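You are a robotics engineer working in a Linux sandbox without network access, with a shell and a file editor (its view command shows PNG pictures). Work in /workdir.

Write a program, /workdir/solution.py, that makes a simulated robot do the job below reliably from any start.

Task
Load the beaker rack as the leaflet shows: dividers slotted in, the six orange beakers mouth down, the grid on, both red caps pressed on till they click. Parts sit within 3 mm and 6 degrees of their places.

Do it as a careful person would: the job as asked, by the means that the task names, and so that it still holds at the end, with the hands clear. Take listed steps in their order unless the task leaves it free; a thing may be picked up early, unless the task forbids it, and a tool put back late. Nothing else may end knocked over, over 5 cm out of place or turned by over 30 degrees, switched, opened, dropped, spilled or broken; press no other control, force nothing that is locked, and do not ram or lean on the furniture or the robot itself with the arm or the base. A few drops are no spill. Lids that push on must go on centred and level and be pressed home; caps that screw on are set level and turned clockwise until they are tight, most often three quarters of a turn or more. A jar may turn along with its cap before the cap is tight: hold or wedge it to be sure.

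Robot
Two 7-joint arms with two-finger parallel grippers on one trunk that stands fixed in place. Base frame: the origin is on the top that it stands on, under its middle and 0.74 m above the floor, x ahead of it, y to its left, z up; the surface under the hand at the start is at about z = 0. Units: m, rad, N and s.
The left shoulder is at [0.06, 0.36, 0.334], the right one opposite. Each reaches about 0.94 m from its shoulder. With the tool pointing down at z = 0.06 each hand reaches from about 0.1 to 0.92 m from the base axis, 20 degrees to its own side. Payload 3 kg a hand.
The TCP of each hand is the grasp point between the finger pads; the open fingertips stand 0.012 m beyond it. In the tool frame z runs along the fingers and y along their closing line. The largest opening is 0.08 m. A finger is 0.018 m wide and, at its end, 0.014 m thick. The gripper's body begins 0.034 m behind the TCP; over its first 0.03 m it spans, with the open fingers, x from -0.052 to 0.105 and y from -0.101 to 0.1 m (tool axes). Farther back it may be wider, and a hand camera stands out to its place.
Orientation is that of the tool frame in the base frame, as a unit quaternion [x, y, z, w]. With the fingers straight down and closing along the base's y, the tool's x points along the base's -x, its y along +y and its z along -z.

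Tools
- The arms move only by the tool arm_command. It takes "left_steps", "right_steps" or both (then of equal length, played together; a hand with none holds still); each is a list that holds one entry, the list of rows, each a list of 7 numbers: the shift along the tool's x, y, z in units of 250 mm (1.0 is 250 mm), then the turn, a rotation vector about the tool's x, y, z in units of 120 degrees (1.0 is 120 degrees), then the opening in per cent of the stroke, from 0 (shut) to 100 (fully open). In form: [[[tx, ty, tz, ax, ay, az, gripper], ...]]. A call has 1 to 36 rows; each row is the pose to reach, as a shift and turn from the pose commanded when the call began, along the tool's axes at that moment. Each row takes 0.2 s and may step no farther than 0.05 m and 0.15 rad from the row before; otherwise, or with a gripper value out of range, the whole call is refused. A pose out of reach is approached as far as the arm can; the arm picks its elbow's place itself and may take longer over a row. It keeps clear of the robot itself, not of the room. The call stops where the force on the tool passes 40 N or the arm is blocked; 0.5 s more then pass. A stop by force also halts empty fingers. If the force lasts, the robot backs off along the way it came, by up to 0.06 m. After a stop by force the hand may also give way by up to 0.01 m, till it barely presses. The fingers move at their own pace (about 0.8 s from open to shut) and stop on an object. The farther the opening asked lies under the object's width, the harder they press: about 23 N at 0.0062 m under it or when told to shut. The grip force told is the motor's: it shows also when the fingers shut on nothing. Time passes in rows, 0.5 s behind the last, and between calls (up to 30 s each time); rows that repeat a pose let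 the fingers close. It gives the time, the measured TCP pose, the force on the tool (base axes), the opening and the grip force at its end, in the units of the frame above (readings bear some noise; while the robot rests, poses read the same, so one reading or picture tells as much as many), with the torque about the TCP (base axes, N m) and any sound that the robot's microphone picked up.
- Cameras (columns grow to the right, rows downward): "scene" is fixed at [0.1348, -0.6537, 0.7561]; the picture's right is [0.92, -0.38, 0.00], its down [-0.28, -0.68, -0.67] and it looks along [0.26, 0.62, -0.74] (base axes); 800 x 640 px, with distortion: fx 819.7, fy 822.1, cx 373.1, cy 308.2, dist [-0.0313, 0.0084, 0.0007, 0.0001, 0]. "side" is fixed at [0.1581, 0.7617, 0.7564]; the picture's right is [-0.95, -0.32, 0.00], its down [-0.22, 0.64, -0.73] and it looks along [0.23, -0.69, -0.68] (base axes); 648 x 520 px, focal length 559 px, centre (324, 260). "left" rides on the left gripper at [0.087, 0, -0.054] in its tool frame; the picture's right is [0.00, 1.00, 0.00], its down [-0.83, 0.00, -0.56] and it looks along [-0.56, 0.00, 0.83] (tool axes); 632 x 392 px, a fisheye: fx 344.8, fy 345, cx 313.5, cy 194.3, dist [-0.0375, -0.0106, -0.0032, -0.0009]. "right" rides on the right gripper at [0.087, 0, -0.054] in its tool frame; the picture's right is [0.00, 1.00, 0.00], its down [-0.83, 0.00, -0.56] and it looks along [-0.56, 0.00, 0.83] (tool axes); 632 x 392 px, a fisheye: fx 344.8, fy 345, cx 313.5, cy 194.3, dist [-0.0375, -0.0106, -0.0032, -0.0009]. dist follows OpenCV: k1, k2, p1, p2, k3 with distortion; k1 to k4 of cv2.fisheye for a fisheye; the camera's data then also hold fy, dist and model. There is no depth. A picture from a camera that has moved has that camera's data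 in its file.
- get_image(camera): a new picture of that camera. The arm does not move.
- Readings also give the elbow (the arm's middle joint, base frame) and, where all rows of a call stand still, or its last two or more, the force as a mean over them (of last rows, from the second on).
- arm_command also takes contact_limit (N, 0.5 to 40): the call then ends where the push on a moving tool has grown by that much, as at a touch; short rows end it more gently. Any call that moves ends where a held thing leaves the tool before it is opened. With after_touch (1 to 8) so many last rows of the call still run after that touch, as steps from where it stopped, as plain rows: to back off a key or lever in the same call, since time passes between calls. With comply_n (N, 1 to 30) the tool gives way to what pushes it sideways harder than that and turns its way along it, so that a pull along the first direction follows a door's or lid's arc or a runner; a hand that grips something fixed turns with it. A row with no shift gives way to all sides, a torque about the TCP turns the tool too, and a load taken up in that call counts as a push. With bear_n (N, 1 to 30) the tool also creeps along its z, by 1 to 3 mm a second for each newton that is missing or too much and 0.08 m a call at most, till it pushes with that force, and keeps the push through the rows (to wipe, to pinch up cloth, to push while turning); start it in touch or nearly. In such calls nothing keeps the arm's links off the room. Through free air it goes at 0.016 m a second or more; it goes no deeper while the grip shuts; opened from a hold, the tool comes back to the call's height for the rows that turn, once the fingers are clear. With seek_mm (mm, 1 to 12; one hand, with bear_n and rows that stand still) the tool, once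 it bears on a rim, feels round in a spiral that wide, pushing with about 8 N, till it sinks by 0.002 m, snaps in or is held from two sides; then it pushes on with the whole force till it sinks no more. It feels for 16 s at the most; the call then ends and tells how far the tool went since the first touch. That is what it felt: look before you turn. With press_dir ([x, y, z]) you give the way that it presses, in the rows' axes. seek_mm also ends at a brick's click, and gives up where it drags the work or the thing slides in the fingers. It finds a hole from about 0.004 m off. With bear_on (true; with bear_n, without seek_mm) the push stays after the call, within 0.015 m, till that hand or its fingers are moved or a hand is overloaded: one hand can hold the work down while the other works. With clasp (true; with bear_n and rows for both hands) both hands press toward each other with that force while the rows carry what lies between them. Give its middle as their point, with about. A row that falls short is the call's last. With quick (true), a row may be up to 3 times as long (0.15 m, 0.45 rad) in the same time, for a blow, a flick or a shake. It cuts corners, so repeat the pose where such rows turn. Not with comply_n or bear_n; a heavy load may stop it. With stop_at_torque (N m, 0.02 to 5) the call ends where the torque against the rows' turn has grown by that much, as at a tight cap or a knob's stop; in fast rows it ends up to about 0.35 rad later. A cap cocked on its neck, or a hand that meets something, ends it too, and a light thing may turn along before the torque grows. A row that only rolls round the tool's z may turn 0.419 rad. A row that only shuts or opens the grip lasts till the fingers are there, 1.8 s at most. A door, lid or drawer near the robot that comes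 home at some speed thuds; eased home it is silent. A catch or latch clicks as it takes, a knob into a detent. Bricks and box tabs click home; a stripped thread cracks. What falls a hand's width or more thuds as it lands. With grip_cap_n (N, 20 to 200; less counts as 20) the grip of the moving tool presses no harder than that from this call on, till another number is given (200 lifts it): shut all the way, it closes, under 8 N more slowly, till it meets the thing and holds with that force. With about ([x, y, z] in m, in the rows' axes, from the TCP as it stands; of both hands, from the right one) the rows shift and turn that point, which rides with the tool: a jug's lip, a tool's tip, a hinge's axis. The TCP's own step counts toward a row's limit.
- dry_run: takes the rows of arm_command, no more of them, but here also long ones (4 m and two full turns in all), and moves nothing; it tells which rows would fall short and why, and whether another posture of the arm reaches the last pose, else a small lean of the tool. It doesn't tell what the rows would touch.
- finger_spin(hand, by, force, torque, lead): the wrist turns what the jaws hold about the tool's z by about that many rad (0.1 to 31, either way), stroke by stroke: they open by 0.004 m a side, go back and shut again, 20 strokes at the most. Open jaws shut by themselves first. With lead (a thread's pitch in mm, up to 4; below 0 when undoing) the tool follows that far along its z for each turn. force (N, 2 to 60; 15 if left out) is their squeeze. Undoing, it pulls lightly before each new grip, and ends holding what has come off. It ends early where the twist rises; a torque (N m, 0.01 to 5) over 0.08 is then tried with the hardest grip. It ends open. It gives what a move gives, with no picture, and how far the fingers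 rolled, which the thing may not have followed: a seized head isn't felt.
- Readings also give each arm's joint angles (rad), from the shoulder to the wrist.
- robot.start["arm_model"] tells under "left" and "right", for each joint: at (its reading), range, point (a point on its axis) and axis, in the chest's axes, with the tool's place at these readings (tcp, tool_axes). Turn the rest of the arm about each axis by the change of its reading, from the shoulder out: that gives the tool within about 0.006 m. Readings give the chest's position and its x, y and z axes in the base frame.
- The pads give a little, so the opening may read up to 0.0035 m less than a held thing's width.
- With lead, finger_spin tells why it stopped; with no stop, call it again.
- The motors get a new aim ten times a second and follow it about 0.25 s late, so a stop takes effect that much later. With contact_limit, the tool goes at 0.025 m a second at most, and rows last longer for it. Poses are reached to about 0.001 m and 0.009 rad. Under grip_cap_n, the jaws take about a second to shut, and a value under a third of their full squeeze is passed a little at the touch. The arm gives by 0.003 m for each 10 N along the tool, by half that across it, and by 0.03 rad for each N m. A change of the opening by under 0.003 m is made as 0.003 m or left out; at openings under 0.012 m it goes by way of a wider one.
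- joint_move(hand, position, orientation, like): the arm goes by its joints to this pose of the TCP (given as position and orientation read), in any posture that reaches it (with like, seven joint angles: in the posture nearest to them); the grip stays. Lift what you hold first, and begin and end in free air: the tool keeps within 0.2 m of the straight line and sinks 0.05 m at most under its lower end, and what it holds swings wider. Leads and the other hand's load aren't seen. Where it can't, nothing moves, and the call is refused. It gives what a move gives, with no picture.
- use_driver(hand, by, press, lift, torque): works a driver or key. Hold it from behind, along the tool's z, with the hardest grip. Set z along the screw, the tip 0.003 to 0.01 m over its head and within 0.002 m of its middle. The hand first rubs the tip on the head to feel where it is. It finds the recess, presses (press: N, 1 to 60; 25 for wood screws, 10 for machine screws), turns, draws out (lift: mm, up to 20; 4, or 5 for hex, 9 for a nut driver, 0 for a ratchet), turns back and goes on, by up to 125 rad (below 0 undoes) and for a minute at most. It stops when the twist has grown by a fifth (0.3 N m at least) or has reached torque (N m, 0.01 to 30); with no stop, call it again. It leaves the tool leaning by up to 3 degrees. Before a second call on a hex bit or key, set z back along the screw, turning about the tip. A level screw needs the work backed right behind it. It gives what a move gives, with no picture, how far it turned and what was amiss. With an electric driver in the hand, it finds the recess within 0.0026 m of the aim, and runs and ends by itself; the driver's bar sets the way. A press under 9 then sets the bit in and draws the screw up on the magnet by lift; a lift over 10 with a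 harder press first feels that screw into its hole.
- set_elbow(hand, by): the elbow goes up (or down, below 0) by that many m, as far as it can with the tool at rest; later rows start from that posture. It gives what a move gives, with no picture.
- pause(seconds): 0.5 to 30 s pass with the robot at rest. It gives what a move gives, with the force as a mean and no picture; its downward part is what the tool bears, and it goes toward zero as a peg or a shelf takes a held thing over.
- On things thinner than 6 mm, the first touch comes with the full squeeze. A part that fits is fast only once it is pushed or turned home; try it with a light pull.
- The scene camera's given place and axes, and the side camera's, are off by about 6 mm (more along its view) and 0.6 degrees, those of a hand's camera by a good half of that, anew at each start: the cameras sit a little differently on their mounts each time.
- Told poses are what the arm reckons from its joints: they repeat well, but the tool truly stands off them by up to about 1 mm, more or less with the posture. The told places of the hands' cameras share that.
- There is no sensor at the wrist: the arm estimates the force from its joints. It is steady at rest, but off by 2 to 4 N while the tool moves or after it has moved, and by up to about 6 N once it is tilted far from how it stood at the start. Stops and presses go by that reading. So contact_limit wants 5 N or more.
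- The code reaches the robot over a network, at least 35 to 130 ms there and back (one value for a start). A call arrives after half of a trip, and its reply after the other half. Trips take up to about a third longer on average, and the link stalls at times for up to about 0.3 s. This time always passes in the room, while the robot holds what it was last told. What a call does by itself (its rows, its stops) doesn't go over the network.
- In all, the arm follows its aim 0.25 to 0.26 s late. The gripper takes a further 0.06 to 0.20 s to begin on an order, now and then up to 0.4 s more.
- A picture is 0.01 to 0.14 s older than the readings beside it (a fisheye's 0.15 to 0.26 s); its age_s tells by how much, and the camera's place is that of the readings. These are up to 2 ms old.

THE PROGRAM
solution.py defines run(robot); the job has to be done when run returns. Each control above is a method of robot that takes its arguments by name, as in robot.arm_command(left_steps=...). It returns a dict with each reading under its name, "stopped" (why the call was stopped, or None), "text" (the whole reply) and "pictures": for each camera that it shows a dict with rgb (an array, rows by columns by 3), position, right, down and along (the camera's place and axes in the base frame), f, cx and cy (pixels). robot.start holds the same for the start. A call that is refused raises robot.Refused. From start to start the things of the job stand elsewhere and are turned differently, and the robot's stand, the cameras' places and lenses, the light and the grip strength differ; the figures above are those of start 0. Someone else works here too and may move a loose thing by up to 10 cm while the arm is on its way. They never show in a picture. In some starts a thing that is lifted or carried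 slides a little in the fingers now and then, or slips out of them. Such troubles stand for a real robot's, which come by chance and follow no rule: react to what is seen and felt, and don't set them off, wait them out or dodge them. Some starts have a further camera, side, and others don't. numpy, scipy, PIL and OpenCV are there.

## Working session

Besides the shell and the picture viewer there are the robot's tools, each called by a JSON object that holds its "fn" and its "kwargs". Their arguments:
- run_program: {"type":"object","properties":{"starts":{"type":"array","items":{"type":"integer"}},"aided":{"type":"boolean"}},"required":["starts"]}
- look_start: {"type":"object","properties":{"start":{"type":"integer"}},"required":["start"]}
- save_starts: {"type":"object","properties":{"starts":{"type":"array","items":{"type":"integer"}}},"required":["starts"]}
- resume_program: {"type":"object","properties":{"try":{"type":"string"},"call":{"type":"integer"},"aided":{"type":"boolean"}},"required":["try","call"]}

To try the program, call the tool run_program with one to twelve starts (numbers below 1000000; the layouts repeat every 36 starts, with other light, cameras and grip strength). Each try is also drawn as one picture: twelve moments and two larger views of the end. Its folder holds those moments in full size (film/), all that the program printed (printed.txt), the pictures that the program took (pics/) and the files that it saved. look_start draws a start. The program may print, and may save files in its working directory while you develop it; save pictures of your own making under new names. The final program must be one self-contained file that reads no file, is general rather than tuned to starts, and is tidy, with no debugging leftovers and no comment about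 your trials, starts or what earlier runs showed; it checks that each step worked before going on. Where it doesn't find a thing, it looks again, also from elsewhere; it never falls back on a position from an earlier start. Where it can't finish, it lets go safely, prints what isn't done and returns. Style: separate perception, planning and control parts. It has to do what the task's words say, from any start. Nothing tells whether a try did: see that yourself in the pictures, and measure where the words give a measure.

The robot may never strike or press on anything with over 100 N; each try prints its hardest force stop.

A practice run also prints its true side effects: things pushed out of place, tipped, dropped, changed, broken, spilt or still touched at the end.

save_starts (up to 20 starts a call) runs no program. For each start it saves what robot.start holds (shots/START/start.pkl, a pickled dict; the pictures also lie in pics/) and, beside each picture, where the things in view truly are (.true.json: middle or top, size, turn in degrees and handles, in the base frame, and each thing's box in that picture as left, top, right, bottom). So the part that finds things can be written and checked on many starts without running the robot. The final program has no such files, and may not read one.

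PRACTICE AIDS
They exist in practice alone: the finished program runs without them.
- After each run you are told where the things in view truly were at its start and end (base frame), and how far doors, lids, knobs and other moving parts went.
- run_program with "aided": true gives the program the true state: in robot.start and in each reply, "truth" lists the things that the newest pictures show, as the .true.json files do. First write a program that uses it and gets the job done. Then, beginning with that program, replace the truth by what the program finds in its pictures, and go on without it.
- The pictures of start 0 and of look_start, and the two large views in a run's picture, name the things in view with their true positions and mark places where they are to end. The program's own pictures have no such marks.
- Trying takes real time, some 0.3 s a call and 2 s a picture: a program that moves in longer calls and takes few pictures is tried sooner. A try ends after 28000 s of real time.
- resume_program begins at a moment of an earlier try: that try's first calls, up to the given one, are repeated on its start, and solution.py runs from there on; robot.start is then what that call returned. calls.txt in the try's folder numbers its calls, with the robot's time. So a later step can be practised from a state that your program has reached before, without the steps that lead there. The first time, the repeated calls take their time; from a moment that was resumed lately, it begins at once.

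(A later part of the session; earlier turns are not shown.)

{"fn": "run_program", "kwargs": {"starts": [0,7,9,3,5,1,4,16,22,32,34,35], "aided": true}}

```text
start 0: the program ran to its end; ended at 1063 s after 510 calls; force stops 0; side effects: none; picture: runs/024_start0/film.png
truly, at the start (base frame, m): 
truly, at the end (base frame, m): small blue beaker rack middle [0.222, 0.069, 0.057], turned 138.0 degrees; long divider middle [0.223, 0.069, 0.036], turned -42.0 degrees; short divider middle [0.248, 0.046, 0.037], turned 48.0 degrees; short divider middle [0.198, 0.092, 0.035], turned -132.0 degrees; orange beaker middle [0.15, 0.091, 0.046], turned -111.0 degrees; orange beaker middle [0.244, 0.095, 0.049], turned -148.0 degrees; orange beaker middle [0.249, -0.003, 0.049], turned -154.0 degrees; orange beaker middle [0.294, 0.047, 0.05], turned -2.0 degrees; orange beaker middle [0.199, 0.045, 0.047], turned 43.0 degrees; orange beaker middle [0.195, 0.14, 0.047], turned -43.0 degrees; hold-down grid middle [0.221, 0.069, 0.105], turned -42.0 degrees; red locking cap middle [0.305, -0.007, 0.109], turned 14.0 degrees; red locking cap middle [0.137, 0.145, 0.105], turned -95.0 degrees; spacer sleeve middle [0.315, 0.595, 0.015], turned 0.0 degrees; black thumb nut middle [0.373, 0.595, 0.009], turned 0.0 degrees; bearing ring middle [0.25, 0.595, 0.005], turned 0.0 degrees
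The rack is loaded.

start 7: the program ran to its end; ended at 1154 s after 572 calls; force stops 0; side effects: none; picture: runs/024_start7/film.png
truly, at the start (base frame, m): 
truly, at the end (base frame, m): small blue beaker rack middle [0.236, -0.038, 0.057], turned 22.0 degrees; long divider middle [0.236, -0.038, 0.036], turned -158.0 degrees; short divider middle [0.267, -0.026, 0.036], turned -69.0 degrees; short divider middle [0.204, -0.051, 0.036], turned -68.0 degrees; orange beaker middle [0.223, -0.005, 0.048], turned -32.0 degrees; orange beaker middle [0.161, -0.033, 0.048], turned 39.0 degrees; orange beaker middle [0.247, -0.07, 0.048], turned -41.0 degrees; orange beaker middle [0.286, 0.017, 0.048], turned -1.0 degrees; orange beaker middle [0.311, -0.047, 0.048], turned 105.0 degrees; orange beaker middle [0.184, -0.095, 0.048], turned 137.0 degrees; hold-down grid middle [0.237, -0.039, 0.105], turned -158.0 degrees; red locking cap middle [0.341, 0.003, 0.107], turned -177.0 degrees; red locking cap middle [0.131, -0.08, 0.107], turned 79.0 degrees; spacer sleeve middle [0.315, 0.545, 0.015], turned 0.0 degrees; black thumb nut middle [0.373, 0.545, 0.009], turned 0.0 degrees; knurled brass nozzle middle [0.431, 0.545, 0.02], turned 0.0 degrees
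The rack is loaded.

start 9: the program ran to its end; ended at 1008 s after 497 calls; force stops 0; side effects: none; picture: runs/024_start9/film.png
truly, at the start (base frame, m): small blue beaker rack middle [0.25, 0.001, 0.057], turned 33.0 degrees; long divider middle [0.335, 0.178, 0.036], turned 0.0 degrees; short divider middle [0.335, 0.23, 0.036], turned 0.0 degrees; short divider middle [0.335, 0.282, 0.036], turned 0.0 degrees; orange beaker middle [0.26, -0.211, 0.04], turned 6.0 degrees; orange beaker middle [0.154, -0.244, 0.04], turned -11.0 degrees; orange beaker middle [0.35, -0.22, 0.04], turned -28.0 degrees; orange beaker middle [0.304, -0.355, 0.04], turned -5.0 degrees; orange beaker middle [0.444, -0.229, 0.04], turned 14.0 degrees; orange beaker middle [0.492, -0.336, 0.04], turned -26.0 degrees; hold-down grid middle [0.466, 0.023, 0.014], turned -88.0 degrees; red locking cap middle [0.561, 0.23, 0.01], turned 62.0 degrees; red locking cap middle [0.515, 0.238, 0.01], turned 3.0 degrees; beaker rack leaflet middle [0.649, -0.032, 0.133], turned -93.0 degrees; knurled brass nozzle middle [0.479, 0.545, 0.02], turned 0.0 degrees; steel rinse arm middle [0.36, 0.465, 0.007], turned 0.0 degrees
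truly, at the end (base frame, m): small blue beaker rack middle [0.249, 0.001, 0.057], turned 33.0 degrees; long divider middle [0.249, 0.001, 0.036], turned -147.0 degrees; short divider middle [0.221, -0.018, 0.036], turned -57.0 degrees; short divider middle [0.278, 0.02, 0.036], turned -57.0 degrees; orange beaker middle [0.325, 0.009, 0.048], turned -1.0 degrees; orange beaker middle [0.229, 0.029, 0.048], turned -60.0 degrees; orange beaker middle [0.287, 0.065, 0.048], turned 16.0 degrees; orange beaker middle [0.174, -0.008, 0.048], turned -32.0 degrees; orange beaker middle [0.267, -0.028, 0.048], turned -13.0 degrees; orange beaker middle [0.211, -0.064, 0.048], turned -28.0 degrees; hold-down grid middle [0.25, 0.001, 0.105], turned 33.0 degrees; red locking cap middle [0.155, -0.061, 0.107], turned 95.0 degrees; red locking cap middle [0.344, 0.063, 0.107], turned -165.0 degrees; spacer sleeve middle [0.315, 0.545, 0.015], turned 0.0 degrees; black thumb nut middle [0.373, 0.545, 0.009], turned 0.0 degrees; knurled brass nozzle middle [0.431, 0.545, 0.02], turned 0.0 degrees
The rack is loaded.

start 3: the program ran to its end; ended at 1097 s after 532 calls; force stops 0; side effects: none; picture: runs/024_start3/film.png
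truly, at the start (base frame, m): 
truly, at the end (base frame, m): small blue beaker rack middle [0.172, 0.03, 0.057], turned 107.0 degrees; long divider middle [0.173, 0.03, 0.036], turned -73.0 degrees; short divider middle [0.163, 0.063, 0.036], turned 17.0 degrees; short divider middle [0.183, -0.002, 0.036], turned 17.0 degrees; orange beaker middle [0.141, 0.019, 0.047], turned 110.0 degrees; orange beaker middle [0.118, 0.086, 0.046], turned -115.0 degrees; orange beaker middle [0.226, -0.026, 0.05], turned 24.0 degrees; orange beaker middle [0.186, 0.104, 0.048], turned 173.0 degrees; orange beaker middle [0.204, 0.039, 0.049], turned -12.0 degrees; orange beaker middle [0.159, -0.043, 0.048], turned 51.0 degrees; hold-down grid middle [0.17, 0.03, 0.105], turned 107.0 degrees; red locking cap middle [0.204, -0.078, 0.108], turned 97.0 degrees; red locking cap middle [0.137, 0.138, 0.106], turned -112.0 degrees; knurled brass nozzle middle [0.381, 0.595, 0.02], turned 0.0 degrees; black thumb nut middle [0.323, 0.595, 0.009], turned 0.0 degrees; spacer sleeve middle [0.265, 0.595, 0.015], turned 0.0 degrees
The rack is loaded.

start 5: the program ran to its end; ended at 1024 s after 501 calls; force stops 0; side effects: none; picture: runs/024_start5/film.png
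truly, at the start (base frame, m): 
truly, at the end (base frame, m): small blue beaker rack middle [0.192, 0.047, 0.056], turned 13.0 degrees; long divider middle [0.193, 0.047, 0.035], turned 13.0 degrees; short divider middle [0.226, 0.055, 0.036], turned 103.0 degrees; short divider middle [0.159, 0.04, 0.035], turned -77.0 degrees; orange beaker middle [0.132, -0.003, 0.046], turned 67.0 degrees; orange beaker middle [0.186, 0.079, 0.047], turned -90.0 degrees; orange beaker middle [0.251, 0.096, 0.049], turned -1.0 degrees; orange beaker middle [0.117, 0.065, 0.046], turned -35.0 degrees; orange beaker middle [0.267, 0.03, 0.049], turned 119.0 degrees; orange beaker middle [0.198, 0.015, 0.048], turned 32.0 degrees; hold-down grid middle [0.191, 0.048, 0.104], turned 13.0 degrees; red locking cap middle [0.081, 0.022, 0.104], turned -40.0 degrees; red locking cap middle [0.301, 0.073, 0.109], turned -154.0 degrees; spacer sleeve middle [0.315, 0.545, 0.015], turned 0.0 degrees; black thumb nut middle [0.373, 0.545, 0.009], turned 0.0 degrees; knurled brass nozzle middle [0.431, 0.545, 0.02], turned 0.0 degrees
The rack is loaded.

start 1: the program ran to its end; ended at 1043 s after 509 calls; force stops 0; side effects: none; picture: runs/024_start1/film.png
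truly, at the start (base frame, m): 
truly, at the end (base frame, m): small blue beaker rack middle [0.325, -0.22, 0.057], turned -90.0 degrees; long divider middle [0.325, -0.22, 0.036], turned 90.0 degrees; short divider middle [0.325, -0.186, 0.036], turned 1.0 degrees; short divider middle [0.326, -0.254, 0.036], turned 0.0 degrees; orange beaker middle [0.291, -0.152, 0.048], turned -31.0 degrees; orange beaker middle [0.291, -0.221, 0.048], turned -13.0 degrees; orange beaker middle [0.255, -0.376, 0.027], turned 49.0 degrees; orange beaker middle [0.36, -0.152, 0.048], turned 12.0 degrees; orange beaker middle [0.36, -0.219, 0.048], turned 60.0 degrees; orange beaker middle [0.292, -0.287, 0.048], turned 99.0 degrees; hold-down grid middle [0.462, -0.202, 0.014], turned -90.0 degrees; red locking cap middle [0.124, -0.079, 0.01], turned 31.0 degrees; red locking cap middle [0.404, 0.18, 0.01], turned -159.0 degrees; spray arm leaflet middle [0.654, 0.57, 0.133], turned -90.0 degrees
Stopped: no hand can take the beaker where it lies.
Not done: 1 x beaker not in place; 1 x grid not in place; 2 x cap not in place

start 4: the program ran to its end; ended at 797 s after 384 calls; force stops 0; side effects: none; picture: runs/024_start4/film.png
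truly, at the start (base frame, m): 
truly, at the end (base frame, m): small blue beaker rack middle [0.207, -0.164, 0.057], turned 2.0 degrees; long divider middle [0.207, -0.164, 0.036], turned 2.0 degrees; short divider middle [0.173, -0.165, 0.035], turned 92.0 degrees; short divider middle [0.241, -0.162, 0.036], turned 92.0 degrees; orange beaker middle [0.208, -0.198, 0.048], turned 52.0 degrees; orange beaker middle [0.276, -0.193, 0.049], turned -10.0 degrees; orange beaker middle [0.273, -0.128, 0.049], turned 116.0 degrees; orange beaker middle [0.302, -0.422, 0.04], turned -29.0 degrees; orange beaker middle [0.206, -0.13, 0.048], turned -133.0 degrees; orange beaker middle [0.139, -0.132, 0.046], turned 89.0 degrees; hold-down grid middle [0.476, -0.068, 0.014], turned -92.0 degrees; red locking cap middle [0.249, 0.044, 0.01], turned 78.0 degrees; red locking cap middle [0.194, 0.033, 0.01], turned 159.0 degrees
Stopped: no hand can take the beaker where it lies.
Not done: 1 x beaker not in place; 1 x grid not in place; 2 x cap not in place

start 16: the program ran to its end; ended at 928 s after 440 calls; force stops 0; side effects: none; picture: runs/024_start16/film.png
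truly, at the start (base frame, m): 
truly, at the end (base frame, m): small blue beaker rack middle [0.217, -0.18, 0.057], turned -170.0 degrees; long divider middle [0.217, -0.18, 0.036], turned 10.0 degrees; short divider middle [0.184, -0.186, 0.035], turned 100.0 degrees; short divider middle [0.251, -0.175, 0.037], turned 100.0 degrees; orange beaker middle [0.223, -0.214, 0.048], turned -72.0 degrees; orange beaker middle [0.235, -0.417, 0.04], turned -7.0 degrees; orange beaker middle [0.144, -0.16, 0.046], turned 131.0 degrees; orange beaker middle [0.291, -0.202, 0.05], turned 14.0 degrees; orange beaker middle [0.277, -0.136, 0.049], turned 40.0 degrees; orange beaker middle [0.213, -0.147, 0.048], turned 25.0 degrees; hold-down grid middle [0.481, -0.094, 0.014], turned -96.0 degrees; red locking cap middle [0.524, 0.204, 0.01], turned -115.0 degrees; red locking cap middle [0.153, 0.011, 0.01], turned -69.0 degrees; grey wash arm middle [0.255, 0.67, 0.011], turned -90.0 degrees; spacer sleeve middle [0.315, 0.445, 0.015], turned 0.0 degrees; black thumb nut middle [0.373, 0.445, 0.009], turned 0.0 degrees
Stopped: no hand can take the beaker where it lies.
Not done: 1 x beaker not in place; 1 x grid not in place; 2 x cap not in place

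start 22: the program ran to its end; ended at 1040 s after 515 calls; force stops 0; side effects: none; picture: runs/024_start22/film.png
truly, at the start (base frame, m): 
truly, at the end (base frame, m): small blue beaker rack middle [0.184, 0.076, 0.056], turned 99.0 degrees; long divider middle [0.184, 0.076, 0.035], turned -82.0 degrees; short divider middle [0.189, 0.042, 0.035], turned 9.0 degrees; short divider middle [0.18, 0.109, 0.035], turned 8.0 degrees; orange beaker middle [0.218, 0.08, 0.048], turned -87.0 degrees; orange beaker middle [0.206, 0.148, 0.048], turned -89.0 degrees; orange beaker middle [0.226, 0.013, 0.048], turned 14.0 degrees; orange beaker middle [0.14, 0.138, 0.046], turned -134.0 degrees; orange beaker middle [0.161, 0.005, 0.047], turned -39.0 degrees; orange beaker middle [0.152, 0.072, 0.046], turned -50.0 degrees; hold-down grid middle [0.182, 0.076, 0.104], turned -81.0 degrees; red locking cap middle [0.166, 0.187, 0.106], turned 177.0 degrees; red locking cap middle [0.2, -0.036, 0.106], turned -9.0 degrees; spacer sleeve middle [0.315, 0.595, 0.015], turned 0.0 degrees; black thumb nut middle [0.373, 0.595, 0.009], turned 0.0 degrees; knurled brass nozzle middle [0.431, 0.595, 0.02], turned 0.0 degrees
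The rack is loaded.

start 32: the program ran to its end; ended at 1405 s after 697 calls; force stops 0; side effects: none; picture: runs/024_start32/film.png
truly, at the start (base frame, m): 
truly, at the end (base frame, m): small blue beaker rack middle [0.229, -0.198, 0.057], turned 106.0 degrees; long divider middle [0.229, -0.198, 0.036], turned 106.0 degrees; short divider middle [0.22, -0.166, 0.036], turned 16.0 degrees; short divider middle [0.238, -0.231, 0.036], turned 16.0 degrees; orange beaker middle [0.214, -0.273, 0.048], turned 124.0 degrees; orange beaker middle [0.197, -0.209, 0.048], turned 150.0 degrees; orange beaker middle [0.28, -0.253, 0.048], turned -107.0 degrees; orange beaker middle [0.263, -0.189, 0.048], turned 128.0 degrees; orange beaker middle [0.243, -0.124, 0.048], turned 10.0 degrees; orange beaker middle [0.177, -0.141, 0.048], turned 30.0 degrees; hold-down grid middle [0.229, -0.199, 0.105], turned 106.0 degrees; red locking cap middle [0.26, -0.307, 0.107], turned -155.0 degrees; red locking cap middle [0.198, -0.089, 0.107], turned 0.0 degrees; grey wash arm middle [0.255, 0.57, 0.011], turned -90.0 degrees; spray arm leaflet middle [0.654, 0.57, 0.133], turned -90.0 degrees
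The rack is loaded.

start 34: the program ran to its end; ended at 1071 s after 540 calls; force stops 0; side effects: none; picture: runs/024_start34/film.png
truly, at the start (base frame, m): 
truly, at the end (base frame, m): 
Stopped: there is no getting on with the beaker.
Not done: 2 x beaker not in place; 1 x grid not in place; 2 x cap not in place

start 35: the program ran to its end; ended at 1286 s after 575 calls; force stops 0; side effects: none; picture: runs/024_start35/film.png
truly, at the start (base frame, m): small blue beaker rack middle [0.2, -0.004, 0.056], turned 56.0 degrees; long divider middle [0.335, 0.178, 0.036], turned 0.0 degrees; short divider middle [0.335, 0.23, 0.036], turned 0.0 degrees; short divider middle [0.335, 0.282, 0.036], turned 0.0 degrees; orange beaker middle [0.266, -0.212, 0.04], turned 3.0 degrees; orange beaker middle [0.132, -0.229, 0.04], turned -23.0 degrees; orange beaker middle [0.349, -0.216, 0.04], turned -4.0 degrees; orange beaker middle [0.332, -0.342, 0.04], turned -27.0 degrees; orange beaker middle [0.486, -0.215, 0.04], turned 30.0 degrees; orange beaker middle [0.466, -0.326, 0.04], turned -29.0 degrees; hold-down grid middle [0.475, -0.02, 0.014], turned -90.0 degrees; red locking cap middle [0.233, 0.288, 0.01], turned -3.0 degrees; red locking cap middle [0.45, 0.302, 0.01], turned -73.0 degrees; beaker rack leaflet middle [0.648, -0.101, 0.133], turned -92.0 degrees; knurled brass nozzle middle [0.479, 0.545, 0.02], turned 0.0 degrees
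truly, at the end (base frame, m): small blue beaker rack middle [0.2, -0.004, 0.056], turned 56.0 degrees; long divider middle [0.2, -0.004, 0.035], turned -124.0 degrees; short divider middle [0.181, -0.033, 0.035], turned -33.0 degrees; short divider middle [0.219, 0.024, 0.036], turned -34.0 degrees; orange beaker middle [0.208, 0.071, 0.048], turned 70.0 degrees; orange beaker middle [0.17, 0.013, 0.047], turned -76.0 degrees; orange beaker middle [0.235, 0.188, 0.04], turned 9.0 degrees; orange beaker middle [0.332, -0.342, 0.04], turned -27.0 degrees; orange beaker middle [0.228, -0.022, 0.048], turned 147.0 degrees; orange beaker middle [0.466, -0.326, 0.04], turned -29.0 degrees; hold-down grid middle [0.475, -0.02, 0.014], turned -90.0 degrees; red locking cap middle [0.233, 0.288, 0.01], turned -3.0 degrees; red locking cap middle [0.45, 0.302, 0.01], turned -73.0 degrees; spacer sleeve middle [0.315, 0.545, 0.015], turned 0.0 degrees; bearing ring middle [0.25, 0.545, 0.005], turned 0.0 degrees; steel rinse arm middle [0.36, 0.465, 0.007], turned 0.0 degrees
Stopped: there is no getting on with the beaker.
Not done: 3 x beaker not in place; 1 x grid not in place; 2 x cap not in place
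```

```bash
cd /workdir; for s in 0 7 9 3 5 1 4 16 22 32 34 35; do echo == $s $(tail -1 runs/024_start$s/notes.txt); grep -E "SETBACK|^#[0-9]+ moved |search|REFUSED|set down|handover|suspect|close|measured|thud|left the" runs/024_start$s/notes.txt | cut -c1-190 | head -14; done
```

```text
== 0 #510 wall 1500 cpu 116
#387     > {'stopped': 'row 9 (right hand): the held thing left the tool; t'}
#387 SETBACK the grid is lost [478.6  78.5 110.7]
#403 search [0.5 0.1 0. ] grid(0.4714 0.0774 0.0005 y88.9 l0.2 s1.00)
== 7 #572 wall 1647 cpu 157
#280     > {'stopped': 'row 7 (left hand): the held thing left the tool; th'}
#280 SETBACK the beaker is lost [ 458.  -224.2  114.3]
#296 moved cap(0.2665 0.3910 0.0012 y-0.0 l0.2 s0.98)
#296 search [ 0.5 -0.2  0. ] beaker(0.4442 -0.3638 0.0003 y-0.0 l0.0 s0.96) beaker(0.3526 -0.2261 0.0002 y-0.0 l0.1 s0.96) beaker(0.4585 -0.2220 -0.0004 y-0.0 l0.1 s1.00)
#306 SETBACK the beaker is lost [ 457.3 -221.7  103.9]
#322 search [ 0.5 -0.2  0. ] beaker(0.4442 -0.3638 0.0003 y-0.0 l0.0 s0.96) beaker(0.3526 -0.2261 0.0002 y-0.0 l0.1 s0.96) beaker(0.4096 -0.2612 -0.0003 y0.0 l0.2 s0.94)
#364 moved cap(0.5166 0.2724 0.0016 y0.0 l0.3 s0.97)
#380 moved cap(0.5182 0.2648 0.0008 y-0.0 l0.0 s0.73)
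#388 moved cap(0.5177 0.2684 -0.0006 y-0.0 l0.0 s0.82)
== 9 #497 wall 1398 cpu 119
#138     > {'stopped': 'row 5 (left hand): the held thing left the tool; th'}
#138 SETBACK the short divider is lost [362.6 230.2  87.9]
#154 search [0.3 0.2 0. ] short divider(0.3379 0.2297 0.0080 y-0.5 l0.0 s0.92)
== 3 #532 wall 1604 cpu 127
#287 SETBACK the beaker is lost [ 298.6 -172.5  111. ]
#302 search [ 0.3 -0.2  0. ] beaker(0.2147 -0.1868 -0.0013 y0.0 l0.2 s0.95) beaker(0.4355 -0.1705 -0.0006 y0.0 l0.3 s0.95) beaker(0.2885 -0.2361 -0.0009 y0.0 l0.0 s1.00)
#457 SETBACK the cap does not go in [206.5 -77.  129.9]
#474 measured 3 85 0.64 [-2.2 -0.4 1.4 -1.4 5.6 0.2]
== 5 #501 wall 1546 cpu 127
#270 moved cap(0.4499 0.2550 -0.0002 y0.0 l0.3 s1.00)
#467 SETBACK the cap does not go in [300.6  71.2 129.2]
#483 measured 3 90 0.88 [1.7 -1.2 -1.4 -0.8 -3.1 -0.0]
== 1 #509 wall 1463 cpu 140
#239     > {'stopped': 'row 7 (right hand): the held thing left the tool; t'}
#239 SETBACK the beaker is lost [ 299.  -419.6  120.1]
#256 moved cap(0.1242 -0.0790 0.0004 y-0.0 l0.1 s1.00)
#256 suspect beaker(0.2831 -0.4015 0.0274 y137.5 l92.4 s0.77) beaker(0.2847 -0.4032 0.0277 y-42.6 l91.0 s0.98) 311
#266   close beaker(0.2851 -0.4031 0.0285 y-42.4 l91.3 s0.98) 240
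#266 search [ 0.3 -0.4  0. ] beaker(0.3027 -0.5400 -0.0013 y0.0 l0.3 s1.00) beaker(0.4557 -0.3866 0.0005 y-0.0 l0.3 s0.99) beaker(0.5200 -0.5047 -0.0017 y0.0 l0.1 s0.98) beaker(0.2851 -0.403
#310 moved cap(0.4041 0.1797 0.0012 y0.0 l0.3 s1.00)
#310 moved cap(0.1235 -0.0776 -0.0013 y-0.0 l0.0 s0.94)
#317 moved cap(0.1230 -0.0742 -0.0013 y-0.0 l0.1 s0.93)
#332     > {'stopped': 'row 14 (right hand): the held thing left the tool; ', 'heard': 'thud'}
#332 SETBACK the beaker is lost [ 303.8 -540.   233.7]
#347 suspect beaker(0.3806 -0.4652 0.0097 y146.3 l7.3 s0.72) beaker(0.3854 -0.4714 0.0813 y91.4 l179.8 s0.94) 312
#357   close beaker(0.3854 -0.4715 0.0811 y65.6 l179.6 s0.97) 240
#357 search [ 0.3 -0.4  0. ] beaker(0.4557 -0.3866 0.0005 y-0.0 l0.3 s0.99) beaker(0.2851 -0.4031 0.0285 y-42.4 l91.3 s0.98) beaker(0.3854 -0.4715 0.0811 y65.6 l179.6 s0.97)
== 4 #384 wall 1262 cpu 154
#314 SETBACK a beaker does not sit in its place [ 183.6 -142.4  179.5]
== 16 #440 wall 1398 cpu 174
#196 SETBACK a beaker does not sit in its place [ 290.  -193.6  184.2]
#274 moved cap(0.5240 0.2048 0.0007 y0.0 l0.3 s1.00)
#284 SETBACK the beaker is lost [ 474.6 -416.6  110.4]
#300 moved cap(0.1528 0.0120 0.0005 y0.0 l0.1 s1.00)
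#300 search [ 0.5 -0.4  0. ] beaker(0.3622 -0.3357 -0.0013 y-0.0 l0.1 s1.00) beaker(0.4699 -0.2989 -0.0012 y-0.0 l0.1 s1.00) beaker(0.2349 -0.4165 -0.0015 y0.0 l0.1 s0.90) beaker(0.5309 -0.3
#370 SETBACK a beaker does not sit in its place [ 155.1 -123.1  176.8]
== 22 #515 wall 1538 cpu 120
#437 SETBACK the cap does not go in [168.1 188.5 130.5]
#440 measured 0 0 0 [-0.0 0.0 0.0 -0.0 -0.0 0.0]
#446 SETBACK the cap does not go in [167.6 187.9 130.2]
#461 measured 3 103 0.91 [1.9 -0.5 -1.6 0.0 4.2 -0.0]
== 32 #697 wall 1878 cpu 129
#239 SETBACK a beaker does not sit in its place [ 308.4 -207.3  225.2]
#263 SETBACK the beaker does not go in [ 196.4 -208.4  143.6]
#275 measured 3 167 0.97 [-0.9 -0.2 0.6 -1.1 3.4 -0.7]
#292 SETBACK a beaker does not sit in its place [ 181.  -151.4  169.8]
#380 SETBACK a beaker does not sit in its place [ 287.6 -258.1  183.5]
#470 moved cap(0.4343 0.0966 0.0020 y-0.0 l0.2 s1.00)
#516 SETBACK a beaker does not sit in its place [ 252.7 -126.6  183.6]
== 34 #540 wall 1451 cpu 168
#78 SETBACK the long divider does not go in [ 275.1 -183.3   78.4]
#90 measured 3 462 0.86 [-0.4 0.6 -1.6 -0.6 -5.5 -0.4]
#219 moved cap(0.5402 0.1199 -0.0002 y-0.0 l0.2 s0.95)
#226 moved cap(0.5453 0.1275 -0.0022 y0.0 l0.1 s0.98)
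#269 moved cap(0.4697 0.0548 -0.0003 y-0.0 l0.1 s0.93)
#269 moved cap(0.5459 0.1285 -0.0033 y0.0 l0.1 s0.97)
#350 moved cap(0.4701 0.0581 -0.0033 y-0.0 l0.2 s0.78)
#350 moved cap(0.5407 0.1265 -0.0042 y0.0 l0.1 s0.68)
#357 moved cap(0.4701 0.0583 -0.0034 y-0.0 l0.1 s0.78)
#364 moved cap(0.4701 0.0583 -0.0033 y0.0 l0.2 s0.78)
#364 moved cap(0.5408 0.1264 -0.0040 y0.0 l0.1 s0.69)
#371 moved cap(0.4702 0.0601 -0.0036 y0.0 l0.0 s0.81)
#371 moved cap(0.5411 0.1268 -0.0043 y-0.0 l0.1 s0.69)
#378 moved cap(0.4698 0.0609 -0.0039 y-0.0 l0.0 s0.81)
== 35 #575 wall 1744 cpu 299
#228 SETBACK the beaker is lost [217.4  76.6 182. ]
#243 moved cap(0.2328 0.2880 0.0005 y-0.0 l0.2 s0.97)
#243 suspect beaker(0.2344 0.2044 0.0054 y93.8 l14.4 s0.84) beaker(0.2357 0.1873 0.0814 y-56.1 l179.4 s0.94) 301
#257   close beaker(0.2349 0.1878 0.0813 y-157.7 l179.8 s0.93) 240
#257 suspect beaker(0.3749 0.2473 0.0385 y-2.1 l91.4 s0.17) beaker(0.3811 0.2494 0.0256 y-1.3 l85.4 s0.24) 158
#257 suspect beaker(0.3570 0.2677 0.0270 y147.2 l71.4 s0.17) beaker(0.2920 0.2287 0.0526 y-154.5 l113.7 s0.18) 197
#257 search [0.2 0.1 0. ] beaker(0.4864 -0.2150 -0.0008 y-0.0 l0.3 s0.99) beaker(0.2667 -0.2117 -0.0005 y-0.0 l0.2 s0.98) beaker(0.4664 -0.3257 -0.0008 y-0.0 l0.3 s0.97) beaker(0.3322 -0.342
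#265 moved cap(0.4501 0.3027 0.0005 y0.0 l0.3 s1.00)
#265 moved cap(0.2331 0.2877 -0.0004 y-0.0 l0.1 s0.64)
#272 moved cap(0.4493 0.3091 -0.0021 y-0.0 l0.1 s0.98)
#279 moved cap(0.2335 0.2874 -0.0007 y-0.0 l0.1 s0.83)
#286 moved cap(0.4493 0.3095 -0.0022 y-0.0 l0.1 s0.98)
#286 moved cap(0.2261 0.3010 -0.0043 y-0.0 l0.1 s0.93)
#293 moved cap(0.4494 0.3101 -0.0026 y-0.0 l0.1 s0.95)
```

```bash
cd /workdir; ls; wc -l src/*.py; cat tools/build.sh; ls runs | tail -30
```

```text
lib_built.py
old
pics
runs
shots
solution.py
src
start0
tmp
tools
    47 src/00_head.py
   169 src/10_geometry.py
   269 src/20_shapes.py
   612 src/30_perception.py
   553 src/40_planning.py
   236 src/50_control.py
   433 src/60_job.py
  2319 total
#!/bin/bash
# build.sh [dev] [job file]: joins src/ into solution.py
cd /workdir
JOB=${2:-src/60_job.py}
{ for f in src/[0-5]*.py; do cat $f; printf '\n\n'; done; cat $JOB; } > tmp/joined.py
grep -v '#DEV$' tmp/joined.py > lib_built.py
if [ "$1" = dev ]; then cat tmp/joined.py tools/devlog.py | sed "s/^#DROPS#/${DROPS:-}/" > solution.py; else cp lib_built.py solution.py; fi
python3 -c "import ast;ast.parse(open('solution.py').read());ast.parse(open('lib_built.py').read())"
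018_start25
018_start26
018_start27
018_start28
018_start29
018_start30
018_start31
018_start32
018_start33
018_start34
018_start35
019_start10
019_start2
019_start6
020_start6
021_start6
022_start6
023_start6
024_start0
024_start1
024_start16
024_start22
024_start3
024_start32
024_start34
024_start35
024_start4
024_start5
024_start7
024_start9
```

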